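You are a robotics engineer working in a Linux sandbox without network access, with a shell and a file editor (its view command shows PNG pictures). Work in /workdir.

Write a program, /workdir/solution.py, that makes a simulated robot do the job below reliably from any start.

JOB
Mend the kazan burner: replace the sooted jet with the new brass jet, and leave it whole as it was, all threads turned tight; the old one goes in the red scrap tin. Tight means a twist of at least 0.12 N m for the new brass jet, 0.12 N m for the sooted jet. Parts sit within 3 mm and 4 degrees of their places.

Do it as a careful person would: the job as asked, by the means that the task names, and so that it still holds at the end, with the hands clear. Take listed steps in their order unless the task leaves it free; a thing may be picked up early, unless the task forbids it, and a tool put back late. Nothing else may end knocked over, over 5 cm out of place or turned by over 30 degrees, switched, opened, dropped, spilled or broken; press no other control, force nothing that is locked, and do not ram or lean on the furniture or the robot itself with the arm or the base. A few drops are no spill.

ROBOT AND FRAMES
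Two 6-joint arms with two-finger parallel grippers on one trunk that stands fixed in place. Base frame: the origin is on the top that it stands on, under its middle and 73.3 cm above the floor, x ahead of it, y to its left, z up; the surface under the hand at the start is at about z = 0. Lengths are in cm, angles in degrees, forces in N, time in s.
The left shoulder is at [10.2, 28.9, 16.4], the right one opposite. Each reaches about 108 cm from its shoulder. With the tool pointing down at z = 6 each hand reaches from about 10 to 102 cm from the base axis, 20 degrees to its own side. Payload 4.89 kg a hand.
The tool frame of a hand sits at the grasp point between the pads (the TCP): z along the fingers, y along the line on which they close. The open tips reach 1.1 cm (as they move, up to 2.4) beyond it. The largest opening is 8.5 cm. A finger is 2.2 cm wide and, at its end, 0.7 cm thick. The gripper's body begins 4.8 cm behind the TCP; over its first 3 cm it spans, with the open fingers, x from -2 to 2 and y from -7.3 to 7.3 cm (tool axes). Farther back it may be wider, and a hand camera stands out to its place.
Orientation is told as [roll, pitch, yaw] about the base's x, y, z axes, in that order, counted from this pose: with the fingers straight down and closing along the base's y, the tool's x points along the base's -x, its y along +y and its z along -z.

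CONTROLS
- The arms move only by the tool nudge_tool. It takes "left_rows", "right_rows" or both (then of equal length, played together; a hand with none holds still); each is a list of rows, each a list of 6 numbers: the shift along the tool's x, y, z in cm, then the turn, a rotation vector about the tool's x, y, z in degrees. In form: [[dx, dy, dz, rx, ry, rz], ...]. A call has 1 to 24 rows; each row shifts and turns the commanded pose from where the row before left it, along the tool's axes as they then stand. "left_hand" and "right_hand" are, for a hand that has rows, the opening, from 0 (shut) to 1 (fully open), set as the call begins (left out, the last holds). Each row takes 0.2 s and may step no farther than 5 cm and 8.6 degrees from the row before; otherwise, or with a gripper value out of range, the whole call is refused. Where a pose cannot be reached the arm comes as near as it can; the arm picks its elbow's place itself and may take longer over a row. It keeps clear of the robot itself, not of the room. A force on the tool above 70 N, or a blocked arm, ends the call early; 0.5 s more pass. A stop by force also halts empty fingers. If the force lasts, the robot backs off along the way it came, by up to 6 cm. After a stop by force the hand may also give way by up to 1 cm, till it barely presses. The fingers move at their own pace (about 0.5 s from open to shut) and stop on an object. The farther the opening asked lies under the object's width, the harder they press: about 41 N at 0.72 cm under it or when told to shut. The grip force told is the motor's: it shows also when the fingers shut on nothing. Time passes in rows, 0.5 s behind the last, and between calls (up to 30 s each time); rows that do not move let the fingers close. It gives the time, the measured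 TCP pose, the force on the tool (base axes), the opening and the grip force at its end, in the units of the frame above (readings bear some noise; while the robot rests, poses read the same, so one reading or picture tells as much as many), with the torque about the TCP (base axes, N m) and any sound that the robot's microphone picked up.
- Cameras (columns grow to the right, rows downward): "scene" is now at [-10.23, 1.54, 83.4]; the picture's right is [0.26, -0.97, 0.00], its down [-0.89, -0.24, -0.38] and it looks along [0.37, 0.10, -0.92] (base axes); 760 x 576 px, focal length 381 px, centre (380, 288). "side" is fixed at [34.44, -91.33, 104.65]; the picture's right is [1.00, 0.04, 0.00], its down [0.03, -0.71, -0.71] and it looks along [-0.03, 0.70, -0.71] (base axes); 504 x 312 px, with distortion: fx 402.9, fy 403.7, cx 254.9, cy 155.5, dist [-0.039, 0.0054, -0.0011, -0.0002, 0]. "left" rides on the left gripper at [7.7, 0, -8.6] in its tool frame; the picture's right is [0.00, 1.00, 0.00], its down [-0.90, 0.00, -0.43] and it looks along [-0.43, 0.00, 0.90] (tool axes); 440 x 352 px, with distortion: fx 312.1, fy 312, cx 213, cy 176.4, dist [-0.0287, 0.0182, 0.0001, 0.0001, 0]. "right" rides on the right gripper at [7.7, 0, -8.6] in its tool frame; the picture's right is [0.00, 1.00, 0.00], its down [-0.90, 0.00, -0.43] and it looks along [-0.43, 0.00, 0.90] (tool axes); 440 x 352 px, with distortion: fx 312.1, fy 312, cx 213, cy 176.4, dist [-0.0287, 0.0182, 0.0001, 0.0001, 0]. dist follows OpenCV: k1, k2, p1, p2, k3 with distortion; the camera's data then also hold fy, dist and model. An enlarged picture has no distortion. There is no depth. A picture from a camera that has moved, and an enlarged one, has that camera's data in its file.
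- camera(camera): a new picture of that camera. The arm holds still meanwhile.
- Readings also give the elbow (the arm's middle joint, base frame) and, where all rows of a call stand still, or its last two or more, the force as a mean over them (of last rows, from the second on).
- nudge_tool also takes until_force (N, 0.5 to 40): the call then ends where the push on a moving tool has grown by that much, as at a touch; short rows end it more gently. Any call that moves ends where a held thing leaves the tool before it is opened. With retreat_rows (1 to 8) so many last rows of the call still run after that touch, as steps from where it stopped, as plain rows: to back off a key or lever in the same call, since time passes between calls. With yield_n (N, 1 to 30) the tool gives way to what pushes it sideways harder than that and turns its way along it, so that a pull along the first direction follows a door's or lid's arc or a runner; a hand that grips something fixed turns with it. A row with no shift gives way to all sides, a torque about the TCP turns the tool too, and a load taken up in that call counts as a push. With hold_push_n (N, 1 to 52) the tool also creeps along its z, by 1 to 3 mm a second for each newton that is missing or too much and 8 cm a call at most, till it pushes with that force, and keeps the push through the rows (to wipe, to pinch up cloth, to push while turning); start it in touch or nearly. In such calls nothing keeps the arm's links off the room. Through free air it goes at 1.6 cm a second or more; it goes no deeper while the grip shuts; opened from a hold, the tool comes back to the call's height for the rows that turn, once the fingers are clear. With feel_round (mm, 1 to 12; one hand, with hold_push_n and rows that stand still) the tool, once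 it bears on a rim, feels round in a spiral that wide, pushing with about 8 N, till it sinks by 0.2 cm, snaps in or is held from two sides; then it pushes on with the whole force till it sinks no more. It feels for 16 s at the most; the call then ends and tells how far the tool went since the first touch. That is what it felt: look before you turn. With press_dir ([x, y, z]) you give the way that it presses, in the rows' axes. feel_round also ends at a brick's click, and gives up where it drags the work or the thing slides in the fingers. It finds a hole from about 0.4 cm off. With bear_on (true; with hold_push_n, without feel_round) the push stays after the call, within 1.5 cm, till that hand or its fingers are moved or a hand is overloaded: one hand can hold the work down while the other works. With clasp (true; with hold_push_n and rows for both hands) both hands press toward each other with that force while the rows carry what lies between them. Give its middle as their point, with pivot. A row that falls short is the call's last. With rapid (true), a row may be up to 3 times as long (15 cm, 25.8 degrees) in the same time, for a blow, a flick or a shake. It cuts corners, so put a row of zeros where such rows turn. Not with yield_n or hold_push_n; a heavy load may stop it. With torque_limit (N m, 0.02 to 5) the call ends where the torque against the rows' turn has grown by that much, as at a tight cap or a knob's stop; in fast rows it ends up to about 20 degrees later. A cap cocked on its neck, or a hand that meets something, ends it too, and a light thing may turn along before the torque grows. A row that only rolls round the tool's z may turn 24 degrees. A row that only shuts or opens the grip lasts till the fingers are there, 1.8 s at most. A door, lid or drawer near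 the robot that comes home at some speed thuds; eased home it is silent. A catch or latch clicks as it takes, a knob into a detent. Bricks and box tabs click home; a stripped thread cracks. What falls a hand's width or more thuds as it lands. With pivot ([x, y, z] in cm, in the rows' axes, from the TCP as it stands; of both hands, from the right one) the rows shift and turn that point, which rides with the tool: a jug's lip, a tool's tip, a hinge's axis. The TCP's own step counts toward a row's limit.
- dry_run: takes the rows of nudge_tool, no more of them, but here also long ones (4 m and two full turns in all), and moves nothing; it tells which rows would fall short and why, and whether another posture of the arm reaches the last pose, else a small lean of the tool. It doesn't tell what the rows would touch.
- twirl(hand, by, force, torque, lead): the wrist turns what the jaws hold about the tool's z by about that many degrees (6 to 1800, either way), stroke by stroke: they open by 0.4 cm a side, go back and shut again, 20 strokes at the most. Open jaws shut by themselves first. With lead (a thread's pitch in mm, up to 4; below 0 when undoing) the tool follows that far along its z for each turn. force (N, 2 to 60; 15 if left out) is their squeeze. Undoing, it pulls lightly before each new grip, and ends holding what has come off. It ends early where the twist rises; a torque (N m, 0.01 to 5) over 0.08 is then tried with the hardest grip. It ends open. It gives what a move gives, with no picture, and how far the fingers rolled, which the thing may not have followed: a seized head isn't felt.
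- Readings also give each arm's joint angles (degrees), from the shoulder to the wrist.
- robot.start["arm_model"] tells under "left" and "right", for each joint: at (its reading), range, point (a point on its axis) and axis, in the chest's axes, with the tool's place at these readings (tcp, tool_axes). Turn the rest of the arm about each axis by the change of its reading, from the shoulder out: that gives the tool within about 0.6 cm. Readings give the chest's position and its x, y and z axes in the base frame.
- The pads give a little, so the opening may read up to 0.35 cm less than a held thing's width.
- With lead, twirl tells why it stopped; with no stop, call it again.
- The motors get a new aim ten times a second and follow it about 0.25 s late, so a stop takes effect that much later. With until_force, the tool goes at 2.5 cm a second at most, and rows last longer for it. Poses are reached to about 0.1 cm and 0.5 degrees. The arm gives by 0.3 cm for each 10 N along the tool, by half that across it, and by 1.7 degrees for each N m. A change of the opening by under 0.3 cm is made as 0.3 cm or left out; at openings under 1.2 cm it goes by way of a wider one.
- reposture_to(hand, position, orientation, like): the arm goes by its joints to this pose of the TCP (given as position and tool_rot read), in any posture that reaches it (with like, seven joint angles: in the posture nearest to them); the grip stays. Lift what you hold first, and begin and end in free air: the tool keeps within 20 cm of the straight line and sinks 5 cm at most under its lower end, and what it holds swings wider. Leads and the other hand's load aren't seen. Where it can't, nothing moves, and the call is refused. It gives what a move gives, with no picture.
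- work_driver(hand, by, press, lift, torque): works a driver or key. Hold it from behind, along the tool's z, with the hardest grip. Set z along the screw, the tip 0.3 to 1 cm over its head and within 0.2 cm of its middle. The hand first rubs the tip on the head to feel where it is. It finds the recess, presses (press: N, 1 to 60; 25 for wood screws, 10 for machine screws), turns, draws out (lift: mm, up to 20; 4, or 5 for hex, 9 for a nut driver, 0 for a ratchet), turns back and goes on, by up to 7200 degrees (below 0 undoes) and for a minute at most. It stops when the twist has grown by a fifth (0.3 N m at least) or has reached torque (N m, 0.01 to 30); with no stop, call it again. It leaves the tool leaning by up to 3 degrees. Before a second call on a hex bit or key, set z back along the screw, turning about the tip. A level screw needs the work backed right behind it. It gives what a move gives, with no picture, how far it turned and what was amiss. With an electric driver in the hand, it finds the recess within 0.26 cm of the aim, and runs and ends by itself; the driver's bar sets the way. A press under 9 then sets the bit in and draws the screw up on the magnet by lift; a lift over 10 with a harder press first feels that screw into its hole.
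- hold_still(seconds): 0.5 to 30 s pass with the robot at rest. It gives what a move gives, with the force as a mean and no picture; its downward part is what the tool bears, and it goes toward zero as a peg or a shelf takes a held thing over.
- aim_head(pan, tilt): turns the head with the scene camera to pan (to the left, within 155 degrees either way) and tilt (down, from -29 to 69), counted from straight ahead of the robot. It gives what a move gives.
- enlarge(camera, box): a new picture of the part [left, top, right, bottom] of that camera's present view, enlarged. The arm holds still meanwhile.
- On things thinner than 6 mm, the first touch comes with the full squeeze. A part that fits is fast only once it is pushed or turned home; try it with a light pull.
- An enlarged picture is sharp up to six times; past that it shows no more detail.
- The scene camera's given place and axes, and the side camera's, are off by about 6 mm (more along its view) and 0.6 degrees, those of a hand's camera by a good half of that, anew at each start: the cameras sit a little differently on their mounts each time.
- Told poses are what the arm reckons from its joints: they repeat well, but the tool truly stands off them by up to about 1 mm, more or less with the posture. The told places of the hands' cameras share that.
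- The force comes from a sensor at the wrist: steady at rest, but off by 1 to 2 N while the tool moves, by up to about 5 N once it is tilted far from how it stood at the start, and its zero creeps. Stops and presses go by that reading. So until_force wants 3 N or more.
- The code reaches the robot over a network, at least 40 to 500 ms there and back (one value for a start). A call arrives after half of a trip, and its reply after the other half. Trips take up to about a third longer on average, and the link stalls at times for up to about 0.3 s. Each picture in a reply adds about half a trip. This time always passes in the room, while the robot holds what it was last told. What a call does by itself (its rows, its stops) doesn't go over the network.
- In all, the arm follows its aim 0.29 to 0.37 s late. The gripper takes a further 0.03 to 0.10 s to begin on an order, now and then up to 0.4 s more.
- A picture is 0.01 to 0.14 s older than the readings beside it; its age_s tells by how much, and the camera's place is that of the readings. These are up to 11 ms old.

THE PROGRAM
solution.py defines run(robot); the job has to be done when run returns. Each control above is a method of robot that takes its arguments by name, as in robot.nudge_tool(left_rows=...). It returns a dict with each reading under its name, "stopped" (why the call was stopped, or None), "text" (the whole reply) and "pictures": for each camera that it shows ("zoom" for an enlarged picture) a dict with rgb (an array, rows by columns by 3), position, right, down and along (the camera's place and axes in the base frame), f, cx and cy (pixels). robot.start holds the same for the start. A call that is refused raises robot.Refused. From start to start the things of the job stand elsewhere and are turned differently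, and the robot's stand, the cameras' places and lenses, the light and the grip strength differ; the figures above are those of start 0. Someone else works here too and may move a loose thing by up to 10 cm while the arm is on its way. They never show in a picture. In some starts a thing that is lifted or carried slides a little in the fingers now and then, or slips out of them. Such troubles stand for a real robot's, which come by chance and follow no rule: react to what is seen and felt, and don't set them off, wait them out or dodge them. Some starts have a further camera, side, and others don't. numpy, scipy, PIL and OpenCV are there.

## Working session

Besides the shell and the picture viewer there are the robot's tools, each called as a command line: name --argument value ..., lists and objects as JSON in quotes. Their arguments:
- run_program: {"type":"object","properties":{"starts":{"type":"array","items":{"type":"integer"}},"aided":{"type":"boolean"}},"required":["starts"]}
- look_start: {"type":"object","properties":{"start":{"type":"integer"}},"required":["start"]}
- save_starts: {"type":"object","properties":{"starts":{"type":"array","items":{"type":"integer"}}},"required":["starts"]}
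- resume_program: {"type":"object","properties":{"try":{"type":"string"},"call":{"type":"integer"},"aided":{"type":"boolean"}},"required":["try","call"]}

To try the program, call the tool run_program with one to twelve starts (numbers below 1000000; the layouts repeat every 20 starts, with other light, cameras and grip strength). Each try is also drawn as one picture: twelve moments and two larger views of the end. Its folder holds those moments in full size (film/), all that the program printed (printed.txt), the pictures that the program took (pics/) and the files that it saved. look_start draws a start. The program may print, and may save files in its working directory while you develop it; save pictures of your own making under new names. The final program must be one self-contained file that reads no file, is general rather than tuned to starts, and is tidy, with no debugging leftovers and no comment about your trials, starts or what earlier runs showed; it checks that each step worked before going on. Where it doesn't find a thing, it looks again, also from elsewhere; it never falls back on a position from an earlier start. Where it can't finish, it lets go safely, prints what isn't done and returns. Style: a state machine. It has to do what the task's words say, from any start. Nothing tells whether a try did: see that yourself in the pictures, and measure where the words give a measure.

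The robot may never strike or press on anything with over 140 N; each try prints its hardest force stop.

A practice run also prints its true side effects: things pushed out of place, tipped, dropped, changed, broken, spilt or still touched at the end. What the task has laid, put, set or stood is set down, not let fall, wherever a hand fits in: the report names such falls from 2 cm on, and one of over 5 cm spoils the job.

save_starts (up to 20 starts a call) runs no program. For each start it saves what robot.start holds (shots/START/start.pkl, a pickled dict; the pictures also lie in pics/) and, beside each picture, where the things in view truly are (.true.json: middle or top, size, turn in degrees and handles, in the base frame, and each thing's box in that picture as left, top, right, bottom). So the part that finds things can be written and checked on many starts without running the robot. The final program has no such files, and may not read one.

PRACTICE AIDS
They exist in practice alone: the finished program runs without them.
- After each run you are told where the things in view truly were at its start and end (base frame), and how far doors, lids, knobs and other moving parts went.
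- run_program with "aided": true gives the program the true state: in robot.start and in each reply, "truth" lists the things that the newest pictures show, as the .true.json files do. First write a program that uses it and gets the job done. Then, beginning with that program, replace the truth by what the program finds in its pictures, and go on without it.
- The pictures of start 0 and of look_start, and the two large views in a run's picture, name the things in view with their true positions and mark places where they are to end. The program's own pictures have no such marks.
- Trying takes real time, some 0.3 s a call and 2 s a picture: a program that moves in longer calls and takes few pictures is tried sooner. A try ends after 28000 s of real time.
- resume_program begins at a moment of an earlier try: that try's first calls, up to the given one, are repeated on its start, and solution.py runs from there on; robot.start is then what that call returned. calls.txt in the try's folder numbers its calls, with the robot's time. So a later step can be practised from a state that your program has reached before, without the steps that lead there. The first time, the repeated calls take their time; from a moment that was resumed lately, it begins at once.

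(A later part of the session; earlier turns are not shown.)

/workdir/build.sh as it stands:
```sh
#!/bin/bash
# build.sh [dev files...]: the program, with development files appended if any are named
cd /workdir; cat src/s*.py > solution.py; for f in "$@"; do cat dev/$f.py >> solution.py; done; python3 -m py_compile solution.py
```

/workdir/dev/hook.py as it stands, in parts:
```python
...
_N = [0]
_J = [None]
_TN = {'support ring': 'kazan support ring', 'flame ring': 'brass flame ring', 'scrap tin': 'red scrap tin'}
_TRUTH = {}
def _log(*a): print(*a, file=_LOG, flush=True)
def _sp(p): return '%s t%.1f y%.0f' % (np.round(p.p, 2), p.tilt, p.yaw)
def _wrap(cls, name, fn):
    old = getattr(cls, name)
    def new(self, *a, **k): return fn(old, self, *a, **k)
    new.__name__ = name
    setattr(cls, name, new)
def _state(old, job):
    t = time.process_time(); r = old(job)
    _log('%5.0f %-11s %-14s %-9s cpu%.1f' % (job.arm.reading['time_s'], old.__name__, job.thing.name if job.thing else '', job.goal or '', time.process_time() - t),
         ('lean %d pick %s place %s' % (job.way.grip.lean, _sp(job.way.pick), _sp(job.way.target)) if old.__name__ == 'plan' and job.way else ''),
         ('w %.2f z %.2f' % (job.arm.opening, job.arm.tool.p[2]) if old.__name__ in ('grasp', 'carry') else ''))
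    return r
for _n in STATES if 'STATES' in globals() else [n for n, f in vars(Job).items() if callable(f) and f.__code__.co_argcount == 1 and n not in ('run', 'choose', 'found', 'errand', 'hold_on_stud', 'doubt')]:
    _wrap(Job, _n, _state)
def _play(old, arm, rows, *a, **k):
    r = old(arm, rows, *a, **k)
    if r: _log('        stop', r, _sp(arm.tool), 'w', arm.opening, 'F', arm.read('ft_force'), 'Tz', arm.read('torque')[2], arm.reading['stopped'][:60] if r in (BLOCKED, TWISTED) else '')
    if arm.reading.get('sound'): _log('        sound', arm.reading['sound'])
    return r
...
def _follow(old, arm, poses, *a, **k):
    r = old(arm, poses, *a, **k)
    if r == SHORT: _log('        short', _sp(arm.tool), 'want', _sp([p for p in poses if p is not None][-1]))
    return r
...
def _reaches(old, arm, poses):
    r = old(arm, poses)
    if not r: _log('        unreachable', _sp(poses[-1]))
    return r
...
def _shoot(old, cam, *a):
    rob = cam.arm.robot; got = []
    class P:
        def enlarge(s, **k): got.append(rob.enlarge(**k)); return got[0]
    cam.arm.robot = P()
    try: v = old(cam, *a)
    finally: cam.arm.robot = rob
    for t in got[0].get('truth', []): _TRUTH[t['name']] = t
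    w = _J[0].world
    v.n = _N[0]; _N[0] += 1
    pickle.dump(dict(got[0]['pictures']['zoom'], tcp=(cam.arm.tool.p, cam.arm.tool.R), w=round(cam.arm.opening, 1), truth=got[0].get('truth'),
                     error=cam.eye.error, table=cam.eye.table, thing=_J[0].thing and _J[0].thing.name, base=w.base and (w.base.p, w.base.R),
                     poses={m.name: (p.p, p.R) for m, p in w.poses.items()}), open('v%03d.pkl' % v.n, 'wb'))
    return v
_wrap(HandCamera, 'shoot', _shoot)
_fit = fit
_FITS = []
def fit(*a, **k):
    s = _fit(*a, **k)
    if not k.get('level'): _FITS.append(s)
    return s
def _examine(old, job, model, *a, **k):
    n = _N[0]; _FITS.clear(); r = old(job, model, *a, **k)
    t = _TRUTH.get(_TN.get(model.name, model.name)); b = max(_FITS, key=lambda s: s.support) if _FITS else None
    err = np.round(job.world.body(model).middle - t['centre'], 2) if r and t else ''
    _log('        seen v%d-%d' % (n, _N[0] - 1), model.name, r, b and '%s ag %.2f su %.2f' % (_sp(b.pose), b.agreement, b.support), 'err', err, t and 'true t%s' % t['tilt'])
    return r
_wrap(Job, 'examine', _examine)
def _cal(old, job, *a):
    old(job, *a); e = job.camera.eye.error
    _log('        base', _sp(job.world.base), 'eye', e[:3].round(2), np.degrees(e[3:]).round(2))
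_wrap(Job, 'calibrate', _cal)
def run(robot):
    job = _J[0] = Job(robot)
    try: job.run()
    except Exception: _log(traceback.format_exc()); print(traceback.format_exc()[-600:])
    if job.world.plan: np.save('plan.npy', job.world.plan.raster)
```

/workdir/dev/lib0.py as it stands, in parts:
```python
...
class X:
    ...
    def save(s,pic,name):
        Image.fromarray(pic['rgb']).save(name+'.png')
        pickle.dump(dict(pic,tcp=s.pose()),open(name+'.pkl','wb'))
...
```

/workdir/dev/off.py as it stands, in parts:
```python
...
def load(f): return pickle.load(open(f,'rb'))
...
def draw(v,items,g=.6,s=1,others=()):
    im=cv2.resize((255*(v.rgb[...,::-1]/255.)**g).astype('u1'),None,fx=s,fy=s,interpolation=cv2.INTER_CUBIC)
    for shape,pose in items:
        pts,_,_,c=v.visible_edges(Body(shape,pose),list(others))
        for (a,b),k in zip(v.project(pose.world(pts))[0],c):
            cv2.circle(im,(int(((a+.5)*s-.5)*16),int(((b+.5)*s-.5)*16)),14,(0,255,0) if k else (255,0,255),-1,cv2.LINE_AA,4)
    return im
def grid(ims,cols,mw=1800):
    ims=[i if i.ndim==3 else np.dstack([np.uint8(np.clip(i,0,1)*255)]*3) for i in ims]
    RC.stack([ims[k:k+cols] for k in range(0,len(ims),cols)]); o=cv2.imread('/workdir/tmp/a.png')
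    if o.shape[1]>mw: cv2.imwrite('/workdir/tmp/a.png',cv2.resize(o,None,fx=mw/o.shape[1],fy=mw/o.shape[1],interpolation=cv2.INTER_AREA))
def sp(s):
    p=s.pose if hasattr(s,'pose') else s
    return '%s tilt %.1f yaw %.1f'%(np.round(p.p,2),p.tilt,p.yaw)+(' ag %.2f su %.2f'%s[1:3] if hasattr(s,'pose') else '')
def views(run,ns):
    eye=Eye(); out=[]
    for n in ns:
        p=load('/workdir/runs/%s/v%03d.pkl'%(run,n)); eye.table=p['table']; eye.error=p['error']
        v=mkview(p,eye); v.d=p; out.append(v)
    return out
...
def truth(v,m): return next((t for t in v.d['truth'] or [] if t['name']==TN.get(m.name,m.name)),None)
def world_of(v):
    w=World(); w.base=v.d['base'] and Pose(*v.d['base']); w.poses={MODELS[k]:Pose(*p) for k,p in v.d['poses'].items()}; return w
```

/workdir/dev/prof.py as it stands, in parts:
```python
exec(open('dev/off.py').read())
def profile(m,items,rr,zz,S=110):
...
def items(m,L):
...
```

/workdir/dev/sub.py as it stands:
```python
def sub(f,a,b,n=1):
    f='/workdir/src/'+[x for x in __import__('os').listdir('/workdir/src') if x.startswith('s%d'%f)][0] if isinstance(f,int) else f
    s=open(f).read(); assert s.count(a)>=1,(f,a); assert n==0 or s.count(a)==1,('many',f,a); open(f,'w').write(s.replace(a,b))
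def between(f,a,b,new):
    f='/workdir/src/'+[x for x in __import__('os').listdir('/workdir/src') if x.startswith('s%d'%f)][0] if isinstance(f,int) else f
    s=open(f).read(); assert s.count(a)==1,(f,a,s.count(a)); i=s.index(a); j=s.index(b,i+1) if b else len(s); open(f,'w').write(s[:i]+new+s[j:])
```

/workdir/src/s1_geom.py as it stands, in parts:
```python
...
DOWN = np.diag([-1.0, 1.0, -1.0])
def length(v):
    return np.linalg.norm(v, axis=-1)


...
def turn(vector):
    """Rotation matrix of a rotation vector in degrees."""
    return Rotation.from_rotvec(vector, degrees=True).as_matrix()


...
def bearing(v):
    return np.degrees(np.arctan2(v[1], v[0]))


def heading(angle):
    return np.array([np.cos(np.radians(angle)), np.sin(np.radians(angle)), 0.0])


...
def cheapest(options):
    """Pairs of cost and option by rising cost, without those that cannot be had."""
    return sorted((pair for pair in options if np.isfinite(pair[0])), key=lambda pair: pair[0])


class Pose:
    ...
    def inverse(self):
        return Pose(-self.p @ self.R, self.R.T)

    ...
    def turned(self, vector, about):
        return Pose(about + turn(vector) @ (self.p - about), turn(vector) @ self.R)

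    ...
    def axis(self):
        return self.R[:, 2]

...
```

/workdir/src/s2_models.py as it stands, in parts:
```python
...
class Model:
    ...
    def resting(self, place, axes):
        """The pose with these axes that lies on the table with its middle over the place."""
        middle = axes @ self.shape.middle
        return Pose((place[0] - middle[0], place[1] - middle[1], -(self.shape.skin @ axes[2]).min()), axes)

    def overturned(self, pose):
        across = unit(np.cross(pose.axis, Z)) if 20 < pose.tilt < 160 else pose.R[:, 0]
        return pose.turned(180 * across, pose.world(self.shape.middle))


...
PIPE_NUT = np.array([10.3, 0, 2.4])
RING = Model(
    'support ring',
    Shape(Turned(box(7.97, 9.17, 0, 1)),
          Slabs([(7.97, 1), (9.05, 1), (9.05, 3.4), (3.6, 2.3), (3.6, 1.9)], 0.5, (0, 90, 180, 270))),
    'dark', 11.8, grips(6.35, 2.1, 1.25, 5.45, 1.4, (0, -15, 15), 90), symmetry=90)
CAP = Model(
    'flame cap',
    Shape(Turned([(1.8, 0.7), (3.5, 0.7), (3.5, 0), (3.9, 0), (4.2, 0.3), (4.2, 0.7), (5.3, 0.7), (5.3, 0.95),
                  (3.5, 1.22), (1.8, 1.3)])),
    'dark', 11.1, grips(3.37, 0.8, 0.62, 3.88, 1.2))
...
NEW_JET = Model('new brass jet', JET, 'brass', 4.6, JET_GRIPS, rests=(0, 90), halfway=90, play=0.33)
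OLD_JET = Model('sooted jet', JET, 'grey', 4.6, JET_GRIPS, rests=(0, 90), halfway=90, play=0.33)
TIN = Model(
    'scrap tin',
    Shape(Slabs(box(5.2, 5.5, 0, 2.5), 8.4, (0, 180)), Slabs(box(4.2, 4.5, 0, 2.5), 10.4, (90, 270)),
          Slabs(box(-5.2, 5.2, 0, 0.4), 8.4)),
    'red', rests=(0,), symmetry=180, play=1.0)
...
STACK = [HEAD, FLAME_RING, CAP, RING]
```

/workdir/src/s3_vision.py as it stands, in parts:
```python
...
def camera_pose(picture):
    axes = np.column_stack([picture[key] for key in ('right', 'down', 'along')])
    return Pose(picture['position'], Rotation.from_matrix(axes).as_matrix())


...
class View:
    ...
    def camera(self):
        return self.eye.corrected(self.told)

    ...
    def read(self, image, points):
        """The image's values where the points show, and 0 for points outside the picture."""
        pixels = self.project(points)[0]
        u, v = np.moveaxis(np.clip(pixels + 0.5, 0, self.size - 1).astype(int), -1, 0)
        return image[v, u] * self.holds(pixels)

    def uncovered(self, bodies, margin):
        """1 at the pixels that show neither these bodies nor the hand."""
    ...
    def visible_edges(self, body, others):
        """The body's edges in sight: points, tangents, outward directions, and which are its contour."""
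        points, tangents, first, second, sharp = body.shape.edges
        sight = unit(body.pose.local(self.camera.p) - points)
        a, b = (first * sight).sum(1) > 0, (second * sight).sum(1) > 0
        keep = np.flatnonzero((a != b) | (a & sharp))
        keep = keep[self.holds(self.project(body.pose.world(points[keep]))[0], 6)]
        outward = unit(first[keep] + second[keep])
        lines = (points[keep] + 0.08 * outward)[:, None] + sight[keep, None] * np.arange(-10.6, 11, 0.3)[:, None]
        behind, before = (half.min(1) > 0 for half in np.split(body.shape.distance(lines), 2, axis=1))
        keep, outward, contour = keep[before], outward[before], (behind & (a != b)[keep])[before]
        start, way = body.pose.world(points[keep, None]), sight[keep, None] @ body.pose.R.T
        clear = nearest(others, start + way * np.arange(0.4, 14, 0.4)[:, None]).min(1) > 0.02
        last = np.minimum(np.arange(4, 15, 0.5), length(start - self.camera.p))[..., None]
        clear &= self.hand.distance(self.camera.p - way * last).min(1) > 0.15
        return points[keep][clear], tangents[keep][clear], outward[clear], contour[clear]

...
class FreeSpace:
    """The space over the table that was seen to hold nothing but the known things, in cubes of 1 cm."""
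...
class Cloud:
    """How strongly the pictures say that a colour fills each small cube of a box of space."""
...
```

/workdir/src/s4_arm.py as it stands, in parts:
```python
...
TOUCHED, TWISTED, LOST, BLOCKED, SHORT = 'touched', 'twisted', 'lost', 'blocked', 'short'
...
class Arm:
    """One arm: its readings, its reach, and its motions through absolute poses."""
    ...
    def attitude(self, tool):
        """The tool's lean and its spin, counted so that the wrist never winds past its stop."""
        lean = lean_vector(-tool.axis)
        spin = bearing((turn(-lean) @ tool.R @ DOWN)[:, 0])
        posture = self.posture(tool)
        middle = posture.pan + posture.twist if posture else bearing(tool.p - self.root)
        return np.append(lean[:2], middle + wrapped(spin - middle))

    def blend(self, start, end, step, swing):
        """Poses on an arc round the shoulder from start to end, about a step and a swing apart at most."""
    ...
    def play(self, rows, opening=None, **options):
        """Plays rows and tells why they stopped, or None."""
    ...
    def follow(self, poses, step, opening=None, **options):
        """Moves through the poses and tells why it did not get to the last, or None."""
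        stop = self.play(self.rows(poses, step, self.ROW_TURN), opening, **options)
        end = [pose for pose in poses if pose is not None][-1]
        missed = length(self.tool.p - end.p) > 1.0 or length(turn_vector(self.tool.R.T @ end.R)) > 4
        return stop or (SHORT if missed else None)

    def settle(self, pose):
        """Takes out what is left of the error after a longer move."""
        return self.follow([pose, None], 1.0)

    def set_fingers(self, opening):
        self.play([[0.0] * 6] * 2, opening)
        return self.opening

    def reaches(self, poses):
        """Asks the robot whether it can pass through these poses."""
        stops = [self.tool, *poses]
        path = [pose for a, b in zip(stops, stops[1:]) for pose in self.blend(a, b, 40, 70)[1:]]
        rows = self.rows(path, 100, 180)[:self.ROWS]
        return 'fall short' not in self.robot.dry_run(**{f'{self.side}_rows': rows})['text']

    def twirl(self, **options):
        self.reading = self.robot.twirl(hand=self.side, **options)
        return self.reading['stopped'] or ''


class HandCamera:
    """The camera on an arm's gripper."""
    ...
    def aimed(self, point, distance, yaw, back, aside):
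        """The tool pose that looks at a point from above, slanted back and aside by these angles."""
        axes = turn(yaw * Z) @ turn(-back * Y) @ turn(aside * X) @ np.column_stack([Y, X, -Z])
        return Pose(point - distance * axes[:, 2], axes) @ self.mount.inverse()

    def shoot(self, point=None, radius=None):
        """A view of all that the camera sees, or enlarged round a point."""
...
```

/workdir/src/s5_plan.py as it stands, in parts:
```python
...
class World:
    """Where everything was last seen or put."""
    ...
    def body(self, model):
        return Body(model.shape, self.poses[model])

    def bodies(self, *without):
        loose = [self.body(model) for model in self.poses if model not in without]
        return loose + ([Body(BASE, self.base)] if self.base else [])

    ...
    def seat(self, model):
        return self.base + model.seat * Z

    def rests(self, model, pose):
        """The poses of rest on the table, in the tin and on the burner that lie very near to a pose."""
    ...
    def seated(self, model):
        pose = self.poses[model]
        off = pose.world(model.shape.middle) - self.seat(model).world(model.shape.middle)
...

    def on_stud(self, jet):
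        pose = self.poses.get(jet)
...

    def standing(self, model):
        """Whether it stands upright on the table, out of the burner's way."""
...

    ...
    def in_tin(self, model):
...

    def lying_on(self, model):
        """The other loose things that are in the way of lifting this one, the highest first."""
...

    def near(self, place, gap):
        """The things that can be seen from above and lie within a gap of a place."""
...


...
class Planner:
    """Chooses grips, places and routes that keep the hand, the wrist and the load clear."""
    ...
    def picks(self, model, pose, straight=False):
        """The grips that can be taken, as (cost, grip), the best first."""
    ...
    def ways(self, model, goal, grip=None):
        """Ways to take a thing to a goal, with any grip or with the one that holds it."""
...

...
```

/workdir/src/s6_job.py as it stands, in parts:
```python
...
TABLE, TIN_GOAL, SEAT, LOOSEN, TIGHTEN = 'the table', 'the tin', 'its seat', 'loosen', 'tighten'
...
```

```bash
cd /workdir && python3 - <<'EOF'
exec(open('/workdir/dev/sub.py').read())
between(5,'    def on_stud(self','    def standing(','''    def on_stud(self, jet):
        if jet not in self.poses:
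            return False
        off = self.body(jet).middle - self.seat(jet).world(jet.shape.middle)
        return length(off[:2]) < 0.4 and abs(off[2]) < 1.0 and self.poses[jet].tilt < 15

''')
EOF
cat > src/s6_eyes.py <<'EOF'

# ------------------------------------------------------------------------------------- looking

class Scout:
    """Takes the empty hand about and finds things with its camera."""
    SURVEY = [(42, 44, 64), (50, 14, 60), (40, -14, 62), (22, 4, 56)]
    SECOND_SURVEY = [(26, -16, 50), (38, 20, 58), (54, 56, 52)]
    LOW, HIGH = (-2, -48, -1), (76, 76, 19)
    SURE = 0.45

    def __init__(self, arm, world, planner):
        self.arm, self.world, self.planner = arm, world, planner
        self.camera = HandCamera(arm)

    def travel(self, end, opening=8.5):
        """Takes the empty hand over everything to a pose, and tells whether it got there."""
        for _ in range(2):
            stop = self.arm.follow(self.planner.route(end, opening), 4.0, opening)
            stop = stop or self.arm.follow([end, None], 1.5)
            if stop is None:
                return True
            self.arm.rise(6 if stop == BLOCKED else 2)
        return False

    def look(self, point, radius, distance, slants, yaw=None):
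        """Enlarged views of a point, one for each slant (back, aside) that the hand can take."""
        views, middle = [], bearing(point - self.arm.root)
        for back, aside in slants:
            now = self.arm.attitude(self.arm.tool)[2]
            yaws = sorted(middle + np.arange(-120, 151, 30), key=lambda a: abs(a - now) + abs(a - middle) / 3)
            for further, angle in itertools.product((0, 7, 14), yaws if yaw is None else [yaw]):
                tool = self.camera.aimed(point, distance + further, angle, back, aside)
                gaps = self.planner.gaps(tool, 8.5)
                if gaps is not None and gaps.min() > 3 and self.arm.reaches([tool]):
                    if self.travel(tool):
                        views.append(self.camera.shoot(point, radius))
                    break
        return views

    def overview(self, places):
        """Views straight down from these places."""
        views = []
        for place in places:
            self.travel(self.camera.aimed(np.array(place, float), 0, 0, 0, 0))
            views.append(self.camera.shoot())
        return views

    def sightings(self, model, views, low=LOW, high=HIGH, guesses=()):
        """Poses that a thing may have in the pictures, the likeliest first."""
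        world, others = self.world, self.world.bodies(model)
        cloud = Cloud(model.colour, views, others, world.free, low, high)
        poses = [] if model is TIN else cloud.poses(model)
        for tilt in model.rests:
            poses += cloud.poses(model, tilt, model.resting((0, 0), turn(tilt * Y)).p[2], wanted=2)
        if model is not TIN:
            poses += [model.overturned(pose) for pose in poses[:2]]
        found = []
        for pose in [*guesses, *poses]:
            seen = fit(model, pose, views, others, 0.7)
            oddness = np.clip(world.oddness(model, seen.pose) - 0.6 * model.play, 0, 1)
            found.append((0.4 * oddness - seen.support - 0.05 * (pose in guesses), seen))
        return [seen for _, seen in cheapest(found) if seen.agreement > 0.2]

    def examine(self, model, pose):
        """Looks closely where a thing should be. Stores its pose and tells whether it is there."""
        size = model.shape.radius
        for _ in range(3):
            middle = pose.world(model.shape.middle)
            views = self.look(middle, size + 1.8, max(21, 17 + 1.9 * size), [(16, 20), (16, -20)])
            if len(views) < 2:
                views += self.look(middle, size + 1.8, max(26, 22 + 1.9 * size), [(0, 0), (30, 0)])
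            found = self.sightings(model, views, middle - size - 3, middle + size + 3, [pose]) if views else []
            if not found:
                return False
            pose, agreement, _ = found[0]
            if length(pose.world(model.shape.middle) - middle) < 1.8:
                break
        if agreement < self.SURE:
            return False
        if model.reversible and pose.tilt > 90:
            pose = model.overturned(pose)
        for rest in self.world.rests(model, pose)[:1]:
            pose = fit(model, rest, views, self.world.bodies(model), 0.25, level=True).pose
        self.world.poses[model] = pose
        return True

    def seek(self, model, place=None):
        """Seeks a lost thing round a place, or over the whole table."""
        if place is None:
            found = self.sightings(model, self.overview(self.SURVEY + self.SECOND_SURVEY))
        else:
            views = self.look(place * [1, 1, 0], 30, 52, [(0, 0), (24, 22), (24, -22)])
            low, high = (*(place[:2] - 28), self.LOW[2]), (*(place[:2] + 28), self.HIGH[2])
            found = self.sightings(model, views, low, high) if views else []
        for _ in range(3):
            if found and self.examine(model, found[0].pose):
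                return True
            found = [seen for seen in found if length(seen.pose.p - found[0].pose.p) > 4]
        return False

    def find_ring(self, views):
        """The pose of the support ring on the burner, or None."""
        poses = Cloud('dark', views, [], None, self.LOW, self.HIGH).poses(RING, 0, RING.seat)
        found = [fit(RING, pose.turned(angle * Z, pose.p), views, [], level=True)
                 for pose in poses for angle in (0, 45)]
        return next((seen.pose for _, seen in cheapest((-s.agreement, s) for s in found if s.agreement > 0.3)), None)

    def calibrate(self, ring):
        """Solves the camera's mount and the burner's pose together, from views all round the support ring."""
        world, top = self.world, ring.world(RING.shape.middle)
        world.base, world.poses[RING] = ring + -RING.seat * Z, ring
        middle = bearing(top - self.arm.root) + 20
        views = self.look(top, 11, 31, [(0, 0), (32, 0)], middle)
        views += self.look(top, 11, 42, [(0, 0)], middle + 100) + self.look(top, 11, 31, [(0, 0)], middle - 100)
        views += self.look(top, 11, 31, [(25, 15)], middle - 60)
        seen = fit(RING, ring, views, [], 1.0, level=True, calibrate=True) if len(views) > 2 else None
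        if seen is None or seen.agreement < self.SURE:
            world.base, world.poses, self.camera.eye.error = None, {}, np.zeros(6)
            return False
        foot = seen.pose + -RING.seat * Z
        world.base = max((foot.turned(angle * Z, foot.p) for angle in range(0, 360, 90)),
                         key=lambda base: sum(view.read(view.share['brass'], base.world(PIPE_NUT)) for view in views))
        world.poses = {model: world.seat(model) for model in (OLD_JET, *STACK)}
        return True

    def true_up(self, stud):
        """Shifts all that is seen, so that the stud shows where the fingers have felt it."""
        world = self.world
        shift = (stud - world.base.p) * [1, 1, 0]
        if length(shift) < 0.5:
            self.camera.eye.shift += shift
            world.base += shift
            world.poses = {model: pose + shift for model, pose in world.poses.items()}
EOF
rm src/s6_job.py; cat > src/s7_job.py <<'EOF'


# ------------------------------------------------------------------------------------- the job

THREAD_PITCH = 1.25
TIGHT = 0.25
PROOF = 0.17


class GiveUp(Exception):
    """The job cannot be carried on."""


class Job:
    """The state machine. Each state is a method that returns the next state, or None at the end."""
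    MOST_STEPS, MOST_TRIES = 600, 8

    def __init__(self, robot):
        self.robot = robot
        self.arm, self.idle_arm, self.world = Arm(robot, 'left'), Arm(robot, 'right'), World()
        self.planner = Planner(self.arm, self.world)
        self.scout = Scout(self.arm, self.world, self.planner)
        self.thing = self.goal = self.way = self.grip = None
        self.doubted, self.fresh, self.last_seen, self.tries = [], set(), {}, Counter()
        self.jet_tight = False

    def run(self):
        state = self.make_room
        try:
            for _ in range(self.MOST_STEPS):
                state = state()
                if state is None:
                    return
            raise GiveUp('too many steps')
        except (GiveUp, self.robot.Refused) as reason:
            self.give_up(reason)

    # ---- helpers

    def count_try(self, what):
        self.tries[self.thing, what] += 1
        if self.tries[self.thing, what] > self.MOST_TRIES:
            raise GiveUp(f'{self.thing.name}: no success with "{what}"')
        return self.tries[self.thing, what]

    def doubt(self, *models):
        self.doubted += [model for model in dict.fromkeys(models) if model not in self.doubted]

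    def errand(self):
        """The next thing to handle and what to do with it, or None when all is done."""
        world = self.world
        if not self.jet_tight:
            if not (world.on_stud(NEW_JET) or world.standing(NEW_JET)):
                return NEW_JET, TABLE
            for part in reversed(STACK):
                if not world.standing(part):
                    return part, TABLE
            if world.on_stud(OLD_JET):
                return OLD_JET, LOOSEN
        if not world.in_tin(OLD_JET):
            return OLD_JET, IN_TIN
        if not self.jet_tight:
            return NEW_JET, TIGHTEN if world.on_stud(NEW_JET) else SEAT
        for level, part in enumerate(STACK):
            if not world.seated(part):
                for upper in reversed(STACK[level + 1:]):
                    if not world.standing(upper):
                        return upper, TABLE
                return part, SEAT if world.poses[part].tilt < 15 else TABLE
        return None

    def take_hold(self, grip, pick):
        """Comes down onto a thing, feeling for it, and tells whether the fingers got round it."""
        self.fresh.clear()
        back = pick + -self.planner.STANDOFF * pick.axis
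        if not self.scout.travel(back + 2 * Z, grip.opening):
            return False
        stop = self.arm.follow([back], 0.5, until_force=6) or self.arm.follow([pick], 0.5, until_force=4)
        if stop is None or (stop == TOUCHED and length(self.arm.tool.p - pick.p) < 0.35):
            return True
        self.arm.follow([back, back + 3 * Z], 1.0)
        return False

    def let_go(self, opening):
        self.grip = None
        self.arm.set_fingers(opening)
        self.arm.follow([self.arm.tool + -self.planner.STANDOFF * self.arm.tool.axis], 1.0)

    def hold_on_stud(self, rise):
        """Brings the open fingers round the jet on the stud, in line with its thread."""
        upright = self.world.seat(self.thing) + rise * Z
        for _, grip in self.planner.picks(self.thing, upright, straight=True)[:1]:
            if self.take_hold(grip, upright @ grip.tool):
                return grip
        self.doubt(self.thing)
        return None

    def holding(self):
        return abs(self.arm.opening - self.grip.width) < 0.6

    # ---- states that find things

    def make_room(self):
        """Lifts both hands and swings the idle arm out of the way."""
        idle = self.idle_arm
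        raised = idle.tool + max(0, 46 - idle.tool.p[2]) * Z
        aside = Pose(idle.root * [1, 1, 0] + 36 * heading(-100) + 46 * Z, turn(-100 * Z) @ DOWN)
        idle.follow(idle.blend(raised, aside, 4.5, 7.5), 4.9)
        self.arm.rise(0, 40, 8.5)
        return self.survey

    def survey(self):
        """Finds the burner from above, then the tin and the new jet, and maps the free table."""
        scout, world, views = self.scout, self.world, []
        for places in (scout.SURVEY, scout.SECOND_SURVEY):
            views += scout.overview(places)
            ring = scout.find_ring(views)
            if ring and scout.calibrate(ring):
                break
        else:
            raise GiveUp('the burner was not found')
        for model in (TIN, NEW_JET):
            self.last_seen[model] = world.base.p
            for seen in scout.sightings(model, views)[:1]:
                world.poses[model] = seen.pose
            world.free = FreeSpace(views, world.bodies())
        self.doubt(TIN, NEW_JET)
        return self.choose

    def locate(self):
        """Looks at the thing where it was last known to be."""
        thing = self.thing
        if thing in self.world.poses:
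            if self.scout.examine(thing, self.world.poses[thing]):
                return self.found
            self.last_seen[thing] = self.world.poses.pop(thing).p
        return self.search

    def search(self):
        """Seeks a lost thing round where it was, and then over the whole table."""
        nearby = self.count_try('search') % 2
        return self.found if self.scout.seek(self.thing, self.last_seen[self.thing] if nearby else None) else self.search

    def found(self):
        self.fresh.add(self.thing)
        self.doubted.remove(self.thing)
        self.tries[self.thing, 'search'] = 0
        return self.choose

    # ---- states that decide

    def choose(self):
        """Looks at whatever is in doubt, and then takes up the next errand."""
        if self.doubted:
            self.thing = self.doubted[0]
            return self.locate
        errand = self.errand()
        if errand is None:
            self.doubt(*[model for model in (RING, CAP, TIN, OLD_JET) if model not in self.fresh])
            return self.choose if self.doubted else self.finish
        self.thing, self.goal = errand
        for upper in self.world.lying_on(self.thing)[:1]:
            self.thing, self.goal = upper, TABLE
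        needed = [TIN, self.thing] if self.thing is OLD_JET else [self.thing]
        self.doubt(*[model for model in needed if model not in self.fresh])
        if self.doubted:
            return self.choose
        self.count_try(self.goal)
        return {LOOSEN: self.loosen, TIGHTEN: self.tighten}.get(self.goal, self.plan)

    def plan(self):
        """Picks a place for the errand, and a grip unless the thing is held already."""
        for way in self.planner.ways(self.thing, self.goal, self.grip)[:12]:
            if self.arm.reaches([way.pick + 12 * Z, way.pick, way.place + 12 * Z, way.place]):
                self.way = way
                return self.carry if self.grip else self.grasp
        if self.goal != TABLE:
            self.goal = TABLE
            return self.plan
        raise GiveUp(f'no way to move the {self.thing.name}')

    # ---- states that move things

    def grasp(self):
        grip = self.way.grip
        if self.take_hold(grip, self.way.pick):
            if abs(self.arm.set_fingers(0) - grip.width) < 0.35:
                self.grip = grip
                rise = (self.arm.tool.p - self.way.pick.p)[2]
                self.way = self.way._replace(place=self.way.place + rise * Z)
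                return self.carry
            self.let_go(grip.opening)
        self.planner.failed[grip] += 1
        self.doubt(self.thing)
        return self.choose

    def carry(self):
        """Takes the thing, low and over nothing, to just above its place."""
        route = self.planner.route(self.way.place, self.grip.width, (self.thing, self.grip), 1.3, 1.7)
        stop = self.arm.follow(route, 1.8) or self.arm.settle(route[-1])
        if stop == LOST or not self.holding():
            return self.dropped
        return self.divert if stop else self.set_down

    def set_down(self):
        """Lowers the thing until its place bears it."""
        way = self.way
        stop = self.arm.follow([way.place + -0.8 * Z], 0.35, until_force=8 if self.thing in STACK else 4)
        if stop == LOST or not self.holding():
            return self.dropped
        early = self.arm.tool.p[2] - way.place.p[2]
        if self.goal == SEAT and self.thing is NEW_JET:
            return self.start_thread
        if early > 1.0 and self.count_try('place') % 2:
            return self.divert
        self.let_go(way.grip.opening)
        self.world.poses[self.thing] = way.target
        if self.goal != TABLE or stop != TOUCHED or abs(early) > 0.3:
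            self.doubt(self.thing)
        return self.choose

    def divert(self):
        """Something is in the way of the held thing: it goes elsewhere on the table for now."""
        self.count_try('divert')
        place = self.way.target.p * [1, 1, 0]
        self.planner.blocked.append((place, 3.0))
        self.doubt(self.thing, *self.world.near(place, 15))
        self.arm.rise(2)
        self.goal = TABLE
        return self.plan

    def dropped(self):
        """The thing has left the fingers: it, and whatever it may have hit, must be found anew."""
        place, opening = (self.arm.tool @ self.grip.tool.inverse()).p, self.grip.opening
        self.grip = None
        self.arm.rise(10, opening=opening)
        self.world.poses.pop(self.thing)
        self.last_seen[self.thing] = place
        self.tries[self.thing, self.goal] -= 1
        self.count_try('hold')
        self.doubt(self.thing, *self.world.near(place, 14))
        return self.choose

    # ---- states that turn the jets

    def loosen(self):
        """Unscrews the old jet and keeps hold of it."""
        grip = self.hold_on_stud(0)
        if grip is None:
            return self.choose
        for attempt in range(3):
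            off = 'come off' in self.arm.twirl(by=-1800, lead=-THREAD_PITCH, force=30, torque=0.6)
            if attempt == 0:
                self.scout.true_up(self.arm.tool.p)
            if off:
                self.arm.set_fingers(0)
                self.grip, self.goal = grip, IN_TIN
                return self.plan if self.holding() else self.dropped
        self.let_go(grip.opening)
        self.doubt(OLD_JET)
        return self.choose

    def start_thread(self):
        """Turns the new jet under a light push until it has taken the thread."""
        self.arm.play([[0.0, 0.0, 0.0, 0.0, 0.0, 12.0]] * 5, hold_push_n=5, torque_limit=0.3)
        self.arm.twirl(by=500, lead=THREAD_PITCH, force=20, torque=TIGHT)
        self.let_go(self.way.grip.opening)
        self.world.poses[NEW_JET] = self.way.target + 0.2 * Z
        self.doubt(NEW_JET)
        return self.choose

    def tighten(self):
        """Screws the new jet home, and proves it by a twist with a hard grip."""
        grip = self.hold_on_stud(0.3)
        if grip is None:
            return self.choose
        if 'rose' in self.arm.twirl(by=1500, lead=THREAD_PITCH, force=20, torque=TIGHT):
            self.arm.set_fingers(0)
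            self.jet_tight = self.arm.play([[0.0, 0.0, 0.0, 0.0, 0.0, 0.4]] * 15, torque_limit=PROOF) == TWISTED
        self.let_go(grip.opening)
        self.world.poses[NEW_JET] = self.world.seat(NEW_JET)
        self.doubt(NEW_JET)
        return self.choose

    # ---- last states

    def finish(self):
        self.arm.rise(0, 38)
        print('The burner is whole again with the new jet tight, and the old jet is in the tin.')

    def give_up(self, reason):
        """Sets down what is held, clears the hand and tells what is left undone."""
        world = self.world
        if self.grip:
            self.arm.follow([self.arm.tool + -self.arm.tool.p[2] * Z], 0.5, until_force=8)
            self.let_go(self.grip.opening)
            world.poses.pop(self.thing, None)
        self.arm.rise(0, 38)
        undone = [] if self.jet_tight else ['the new jet is not tight on the burner']
        if not world.in_tin(OLD_JET):
            undone.append('the old jet is not in the tin')
        undone += [f'the {part.name} is not in its place' for part in STACK
                   if world.base and not (part in world.poses and world.seated(part))]
        print(f'Stopped ({reason}). Not done: {"; ".join(undone) or "the last check"}.')


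def run(robot):
    Job(robot).run()
EOF
python3 - <<'EOF'
exec(open('/workdir/dev/sub.py').read())
sub(4,'''    def set_fingers(''','''    def rise(self, by, to=0, opening=None):
        """Goes straight up by a distance, and to a height at least."""
        self.follow([self.tool + max(by, to - self.tool.p[2]) * Z], 2.0, opening)

    def set_fingers(''')
h='dev/hook.py'
sub(h,"('run', 'choose', 'found', 'errand', 'hold_on_stud', 'doubt')","('run', 'choose', 'found', 'errand', 'hold_on_stud', 'doubt', 'holding')")
sub(h,"def _sp(p): return '%s t%.1f y%.0f' % (np.round(p.p, 2), p.tilt, p.yaw)","""def _v(v): return '(' + ' '.join('%.2f' % x for x in v) + ')'
def _sp(p): return '%s t%.1f y%.0f' % (_v(p.p), p.tilt, p.yaw)
def _st(p): return '%s l%.1f s%.0f' % (_v(p.p), 180 - p.tilt, _J[0].arm.attitude(p)[2])""")
sub(h,"_sp(job.way.pick)","_st(job.way.pick)")
sub(h,"_sp(arm.tool)","_st(arm.tool)",0)
sub(h,"_sp([p for p in poses if p is not None][-1])","_st([p for p in poses if p is not None][-1]), arm.read('joint angles')")
sub(h,"_sp(poses[-1])","_st(poses[-1])")
sub(h,"error=cam.eye.error,","error=cam.eye.error, shift=cam.eye.shift.copy(),")
between(h,"_fit = fit","def run(robot)",'''_FITS = []
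def _sightings(old, scout, *a, **k):
    _FITS[:] = old(scout, *a, **k); return list(_FITS)
_wrap(Scout, 'sightings', _sightings)
def _examine(old, scout, model, *a, **k):
    n = _N[0]; _FITS.clear(); r = old(scout, model, *a, **k)
    t = _TRUTH.get(_TN.get(model.name, model.name)); b = _FITS[0] if _FITS else None
    err = _v(scout.world.body(model).middle - t['centre']) if r and t else ''
    rival = next((s for s in _FITS if s.pose.axis @ b.pose.axis < .9), None)
    _log('        seen v%d-%d' % (n, _N[0] - 1), model.name, r, b and '%s ag %.2f su %.2f' % (_sp(b.pose), b.agreement, b.support), 'err', err, t and 'true t%s' % t['tilt'],
         rival and 'rival t%.0f su %.2f' % (rival.pose.tilt, rival.support) or '')
    return r
_wrap(Scout, 'examine', _examine)
def _cal(old, scout, *a):
    r = old(scout, *a); e = scout.camera.eye.error
    _log('        base', r and _sp(scout.world.base), 'eye', _v(e[:3]), _v(np.degrees(e[3:]))); return r
_wrap(Scout, 'calibrate', _cal)
''')
sub(h,"if job.world.plan: np.save('plan.npy', job.world.plan.raster)","if job.world.free: pickle.dump(vars(job.world.free), open('free.pkl', 'wb'))")
sub('dev/off.py',"eye.error=p['error']","eye.error=p['error']; eye.shift=p.get('shift',np.zeros(3))")
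EOF
./build.sh hook
cat > tmp/a.py <<'EOF'
exec(open('dev/off.py').read())
ims=[]
class FakeArm: pass
for run in ('021_start0','021_start4'):
    vs=views(run,[0,1,2,8]); w=world_of(vs[3]); vs=vs[:3]; w.poses.pop(TIN); w.poses.pop(NEW_JET)
    sc=Scout.__new__(Scout); sc.world=w
    for m in (TIN,NEW_JET):
        t=time.time(); S=sc.sightings(m,vs); print(m.name,[sp(s) for s in S[:3]],time.time()-t); w.poses[m]=S[0].pose
        t=time.time(); w.free=FreeSpace(vs,w.bodies()); print(time.time()-t,w.free.walls)
    up=lambda a:cv2.resize(np.float32(a),None,fx=3,fy=3,interpolation=0)
    ims+=[up((w.free.floor>0)*.4+w.free.floor/20),up((w.free.space[:,:,15]>0)*.4+w.free.space[:,:,15]/20),vs[1].uncovered([],.1)*.5+vs[1].share['table']*.5]
    for n,m in ((8,NEW_JET),(22 if run[-1]=='0' else 20,TIN)):
        v2=views(run,[n,n+1]); g=w.poses[m]; mid=g.world(m.shape.middle); t=time.time()
        S=sc.sightings(m,v2,mid-m.shape.radius-3,mid+m.shape.radius+3,[g]); print('close',m.name,[sp(s) for s in S[:3]],time.time()-t)
grid(ims,3)
EOF
python3 tmp/a.py
```

```text
Traceback (most recent call last):
  File "/workdir/tmp/a.py", line 8, in <module>
    t=time.time(); S=sc.sightings(m,vs); print(m.name,[sp(s) for s in S[:3]],time.time()-t); w.poses[m]=S[0].pose
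                     ~~~~~~~~~~~~^^^^^^
  File "/workdir/src/s6_eyes.py", line 59, in sightings
    seen = fit(model, pose, views, others, 0.7)
  File "/workdir/src/s3_vision.py", line 151, in fit
    edges = [view.visible_edges(body, others) for view in views]
             ~~~~~~~~~~~~~~~~~~^^^^^^^^^^^^^^
  File "/workdir/src/s3_vision.py", line 102, in visible_edges
    behind, before = (half.min(1) > 0 for half in np.split(body.shape.distance(lines), 2, axis=1))
                                                  ~~~~~~~~^^^^^^^^^^^^^^^^^^^^^^^^^^^^^^^^^^^^^^^
ValueError: array split does not result in an equal division
```

View /workdir/tmp/a.png

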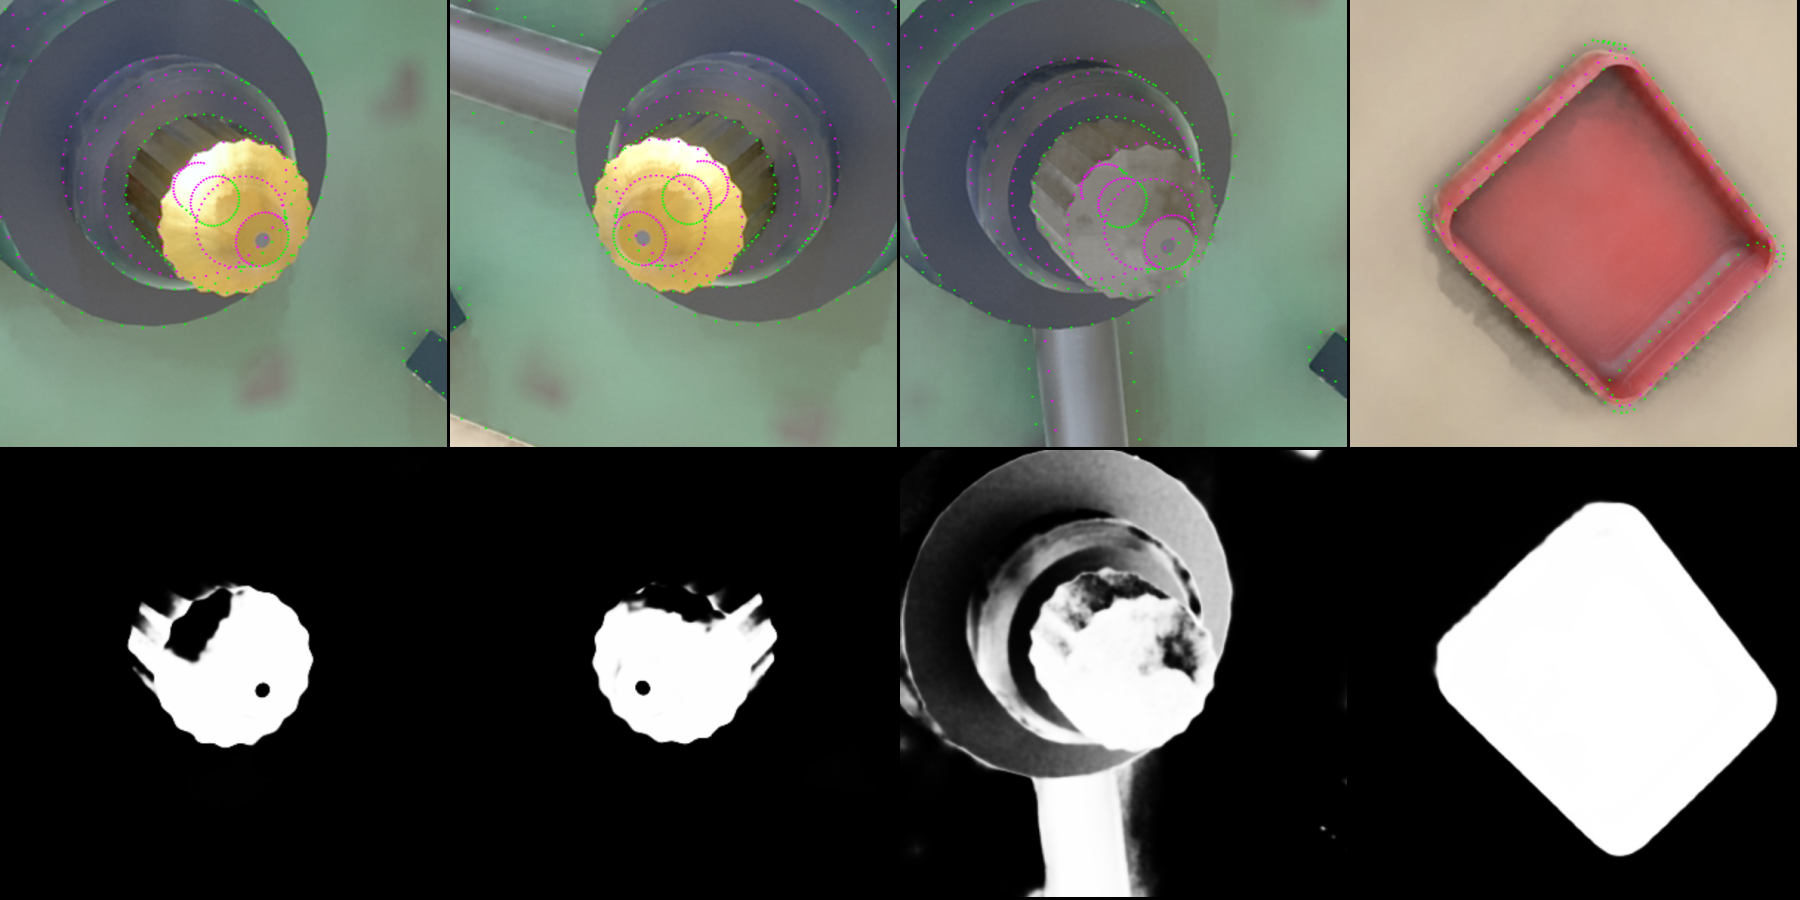

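```bash
cd /workdir && sed -i 's/np.arange(-10.6, 11, 0.3)\[:, None\]/np.linspace(-10.65, 10.65, 72)[:, None]/' src/s3_vision.py && python3 tmp/a.py
```

```text
scrap tin ['[ 28.18 -11.79  -1.12] tilt 7.8 yaw -141.2 ag 0.64 su 0.50'] 0.8202440738677979
0.10645699501037598 [74. 79.]
new brass jet ['[20.55 -0.6   0.2 ] tilt 2.9 yaw -147.7 ag 0.74 su 0.50', '[20.13 -0.86  0.18] tilt 17.1 yaw 29.5 ag 0.70 su 0.50', '[20.46 -0.66  0.25] tilt 4.5 yaw -156.9 ag 0.71 su 0.50'] 1.4518942832946777
0.10713863372802734 [74. 79.]
close new brass jet ['[19.57 -0.81  1.21] tilt 90.9 yaw 25.4 ag 0.94 su 0.81', '[19.57 -0.79  1.32] tilt 93.9 yaw -127.7 ag 0.93 su 0.75', '[20.51 -0.4   0.28] tilt 2.5 yaw -147.8 ag 0.68 su 0.59'] 1.117621660232544
close scrap tin ['[ 28.24 -11.35  -0.32] tilt 0.8 yaw -142.2 ag 0.49 su 0.48', '[ 28.21 -11.36  -0.26] tilt 3.0 yaw 37.8 ag 0.47 su 0.43'] 0.3459961414337158
scrap tin ['[20.45 -8.37 -1.04] tilt 13.9 yaw 94.5 ag 0.53 su 0.47'] 0.7461912631988525
0.1028909683227539 [78. 69.]
new brass jet ['[39.6  -9.68  1.25] tilt 126.7 yaw 85.8 ag 0.83 su 0.59', '[ 39.68 -10.64   1.59] tilt 27.8 yaw 119.6 ag 0.81 su 0.52', '[ 39.7  -10.93   1.02] tilt 159.5 yaw 123.7 ag 0.86 su 0.58'] 1.4251654148101807
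0.09874200820922852 [78. 69.]
close new brass jet ['[ 39.94 -11.47   1.13] tilt 89.8 yaw 105.5 ag 0.94 su 0.68', '[39.58 -9.5   1.68] tilt 119.9 yaw 97.1 ag 0.66 su 0.60', '[ 39.76 -10.43   0.13] tilt 3.4 yaw -143.4 ag 0.64 su 0.57'] 1.1864876747131348
close scrap tin ['[20.55 -8.08 -0.31] tilt 2.1 yaw 93.8 ag 0.57 su 0.49', '[20.55 -8.08 -0.32] tilt 2.9 yaw -86.1 ag 0.58 su 0.53'] 0.35622620582580566
```

View /workdir/tmp/a.png

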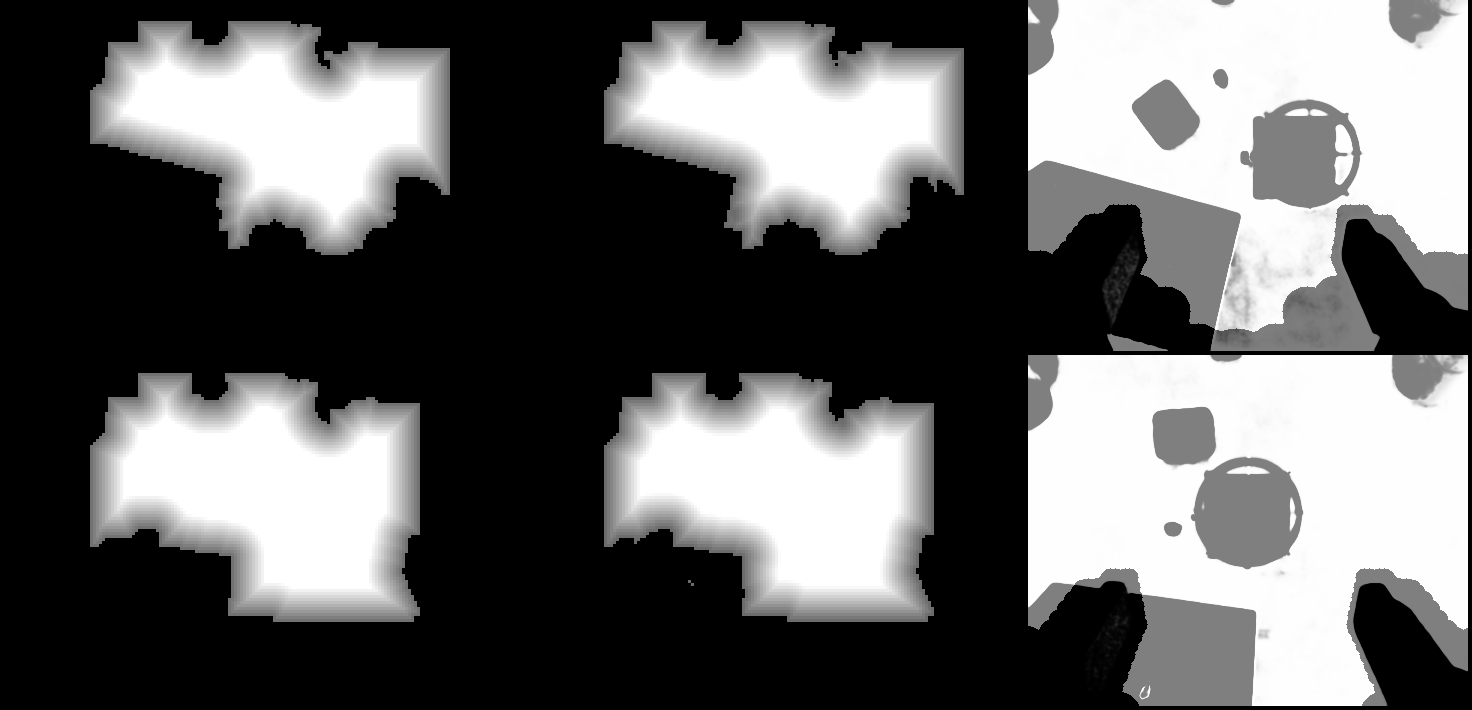

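```bash
cd /workdir && cat > tmp/a.py <<'EOF'
exec(open('dev/off.py').read())
for s in range(0,20,2):
    st=load('shots/%d/start.pkl'%s); p=st['pictures']['left']
    T=Pose(st['left_position'],Rotation.from_euler('xyz',st['left_tool_rot'],degrees=True).as_matrix()@DOWN); m=T.inverse()@camera_pose(p)
    print(s,m.p.round(2),m.axis.round(2),round(p['f']),p['rgb'].shape, np.round(st['arm_model']['left']['point'][0],1), np.round(st['chest position'],1))
ims=[]
for run,n,b in (('021_start0',22,(.05,.11)),('021_start0',28,(.05,.11)),('021_start4',20,(.1,-.18))):
    v=views(run,[n])[0]; t=truth(v,TIN); pose=Pose((t['centre'][0]+b[0],t['centre'][1]+b[1],0),turn(t['yaw']*Z))
    ims.append(draw(v,[(TIN.shape,pose)],s=2)[40:-40,130:-130])
grid(ims,3)
EOF
python3 tmp/a.py
```

```text
0 [ 7.64  0.1  -8.52] [-0.43 -0.    0.9 ] 312 (352, 440, 3) [ 6. 42.  0.] [-0.  -0.  16.4]
2 [ 7.71 -0.14 -8.5 ] [-0.43  0.    0.9 ] 312 (352, 440, 3) [ 6. 42.  0.] [-0.   0.  16.4]
4 [ 7.62 -0.14 -8.51] [-0.43 -0.    0.9 ] 312 (352, 440, 3) [ 6. 42.  0.] [ 0.  -0.  16.4]
6 [ 7.6   0.03 -8.52] [-0.43  0.    0.9 ] 312 (352, 440, 3) [ 6. 42.  0.] [-0.  -0.  16.4]
8 [ 7.71  0.05 -8.51] [-0.43  0.    0.9 ] 312 (352, 440, 3) [ 6. 42.  0.] [-0.   0.  16.4]
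10 [ 7.82  0.08 -8.48] [-0.43  0.    0.9 ] 312 (352, 440, 3) [ 6. 42.  0.] [-0.  -0.  16.4]
12 [ 7.71  0.1  -8.53] [-0.43 -0.    0.9 ] 312 (352, 440, 3) [ 6. 42.  0.] [-0.  -0.  16.4]
14 [ 7.77  0.08 -8.52] [-0.43 -0.    0.9 ] 312 (352, 440, 3) [ 6. 42.  0.] [-0.  -0.  16.4]
16 [ 7.63 -0.09 -8.54] [-0.43 -0.    0.9 ] 312 (352, 440, 3) [ 6. 42.  0.] [ 0.  -0.  16.4]
18 [ 7.71 -0.03 -8.46] [-0.43 -0.    0.9 ] 312 (352, 440, 3) [ 6. 42.  0.] [-0.  -0.  16.4]
```

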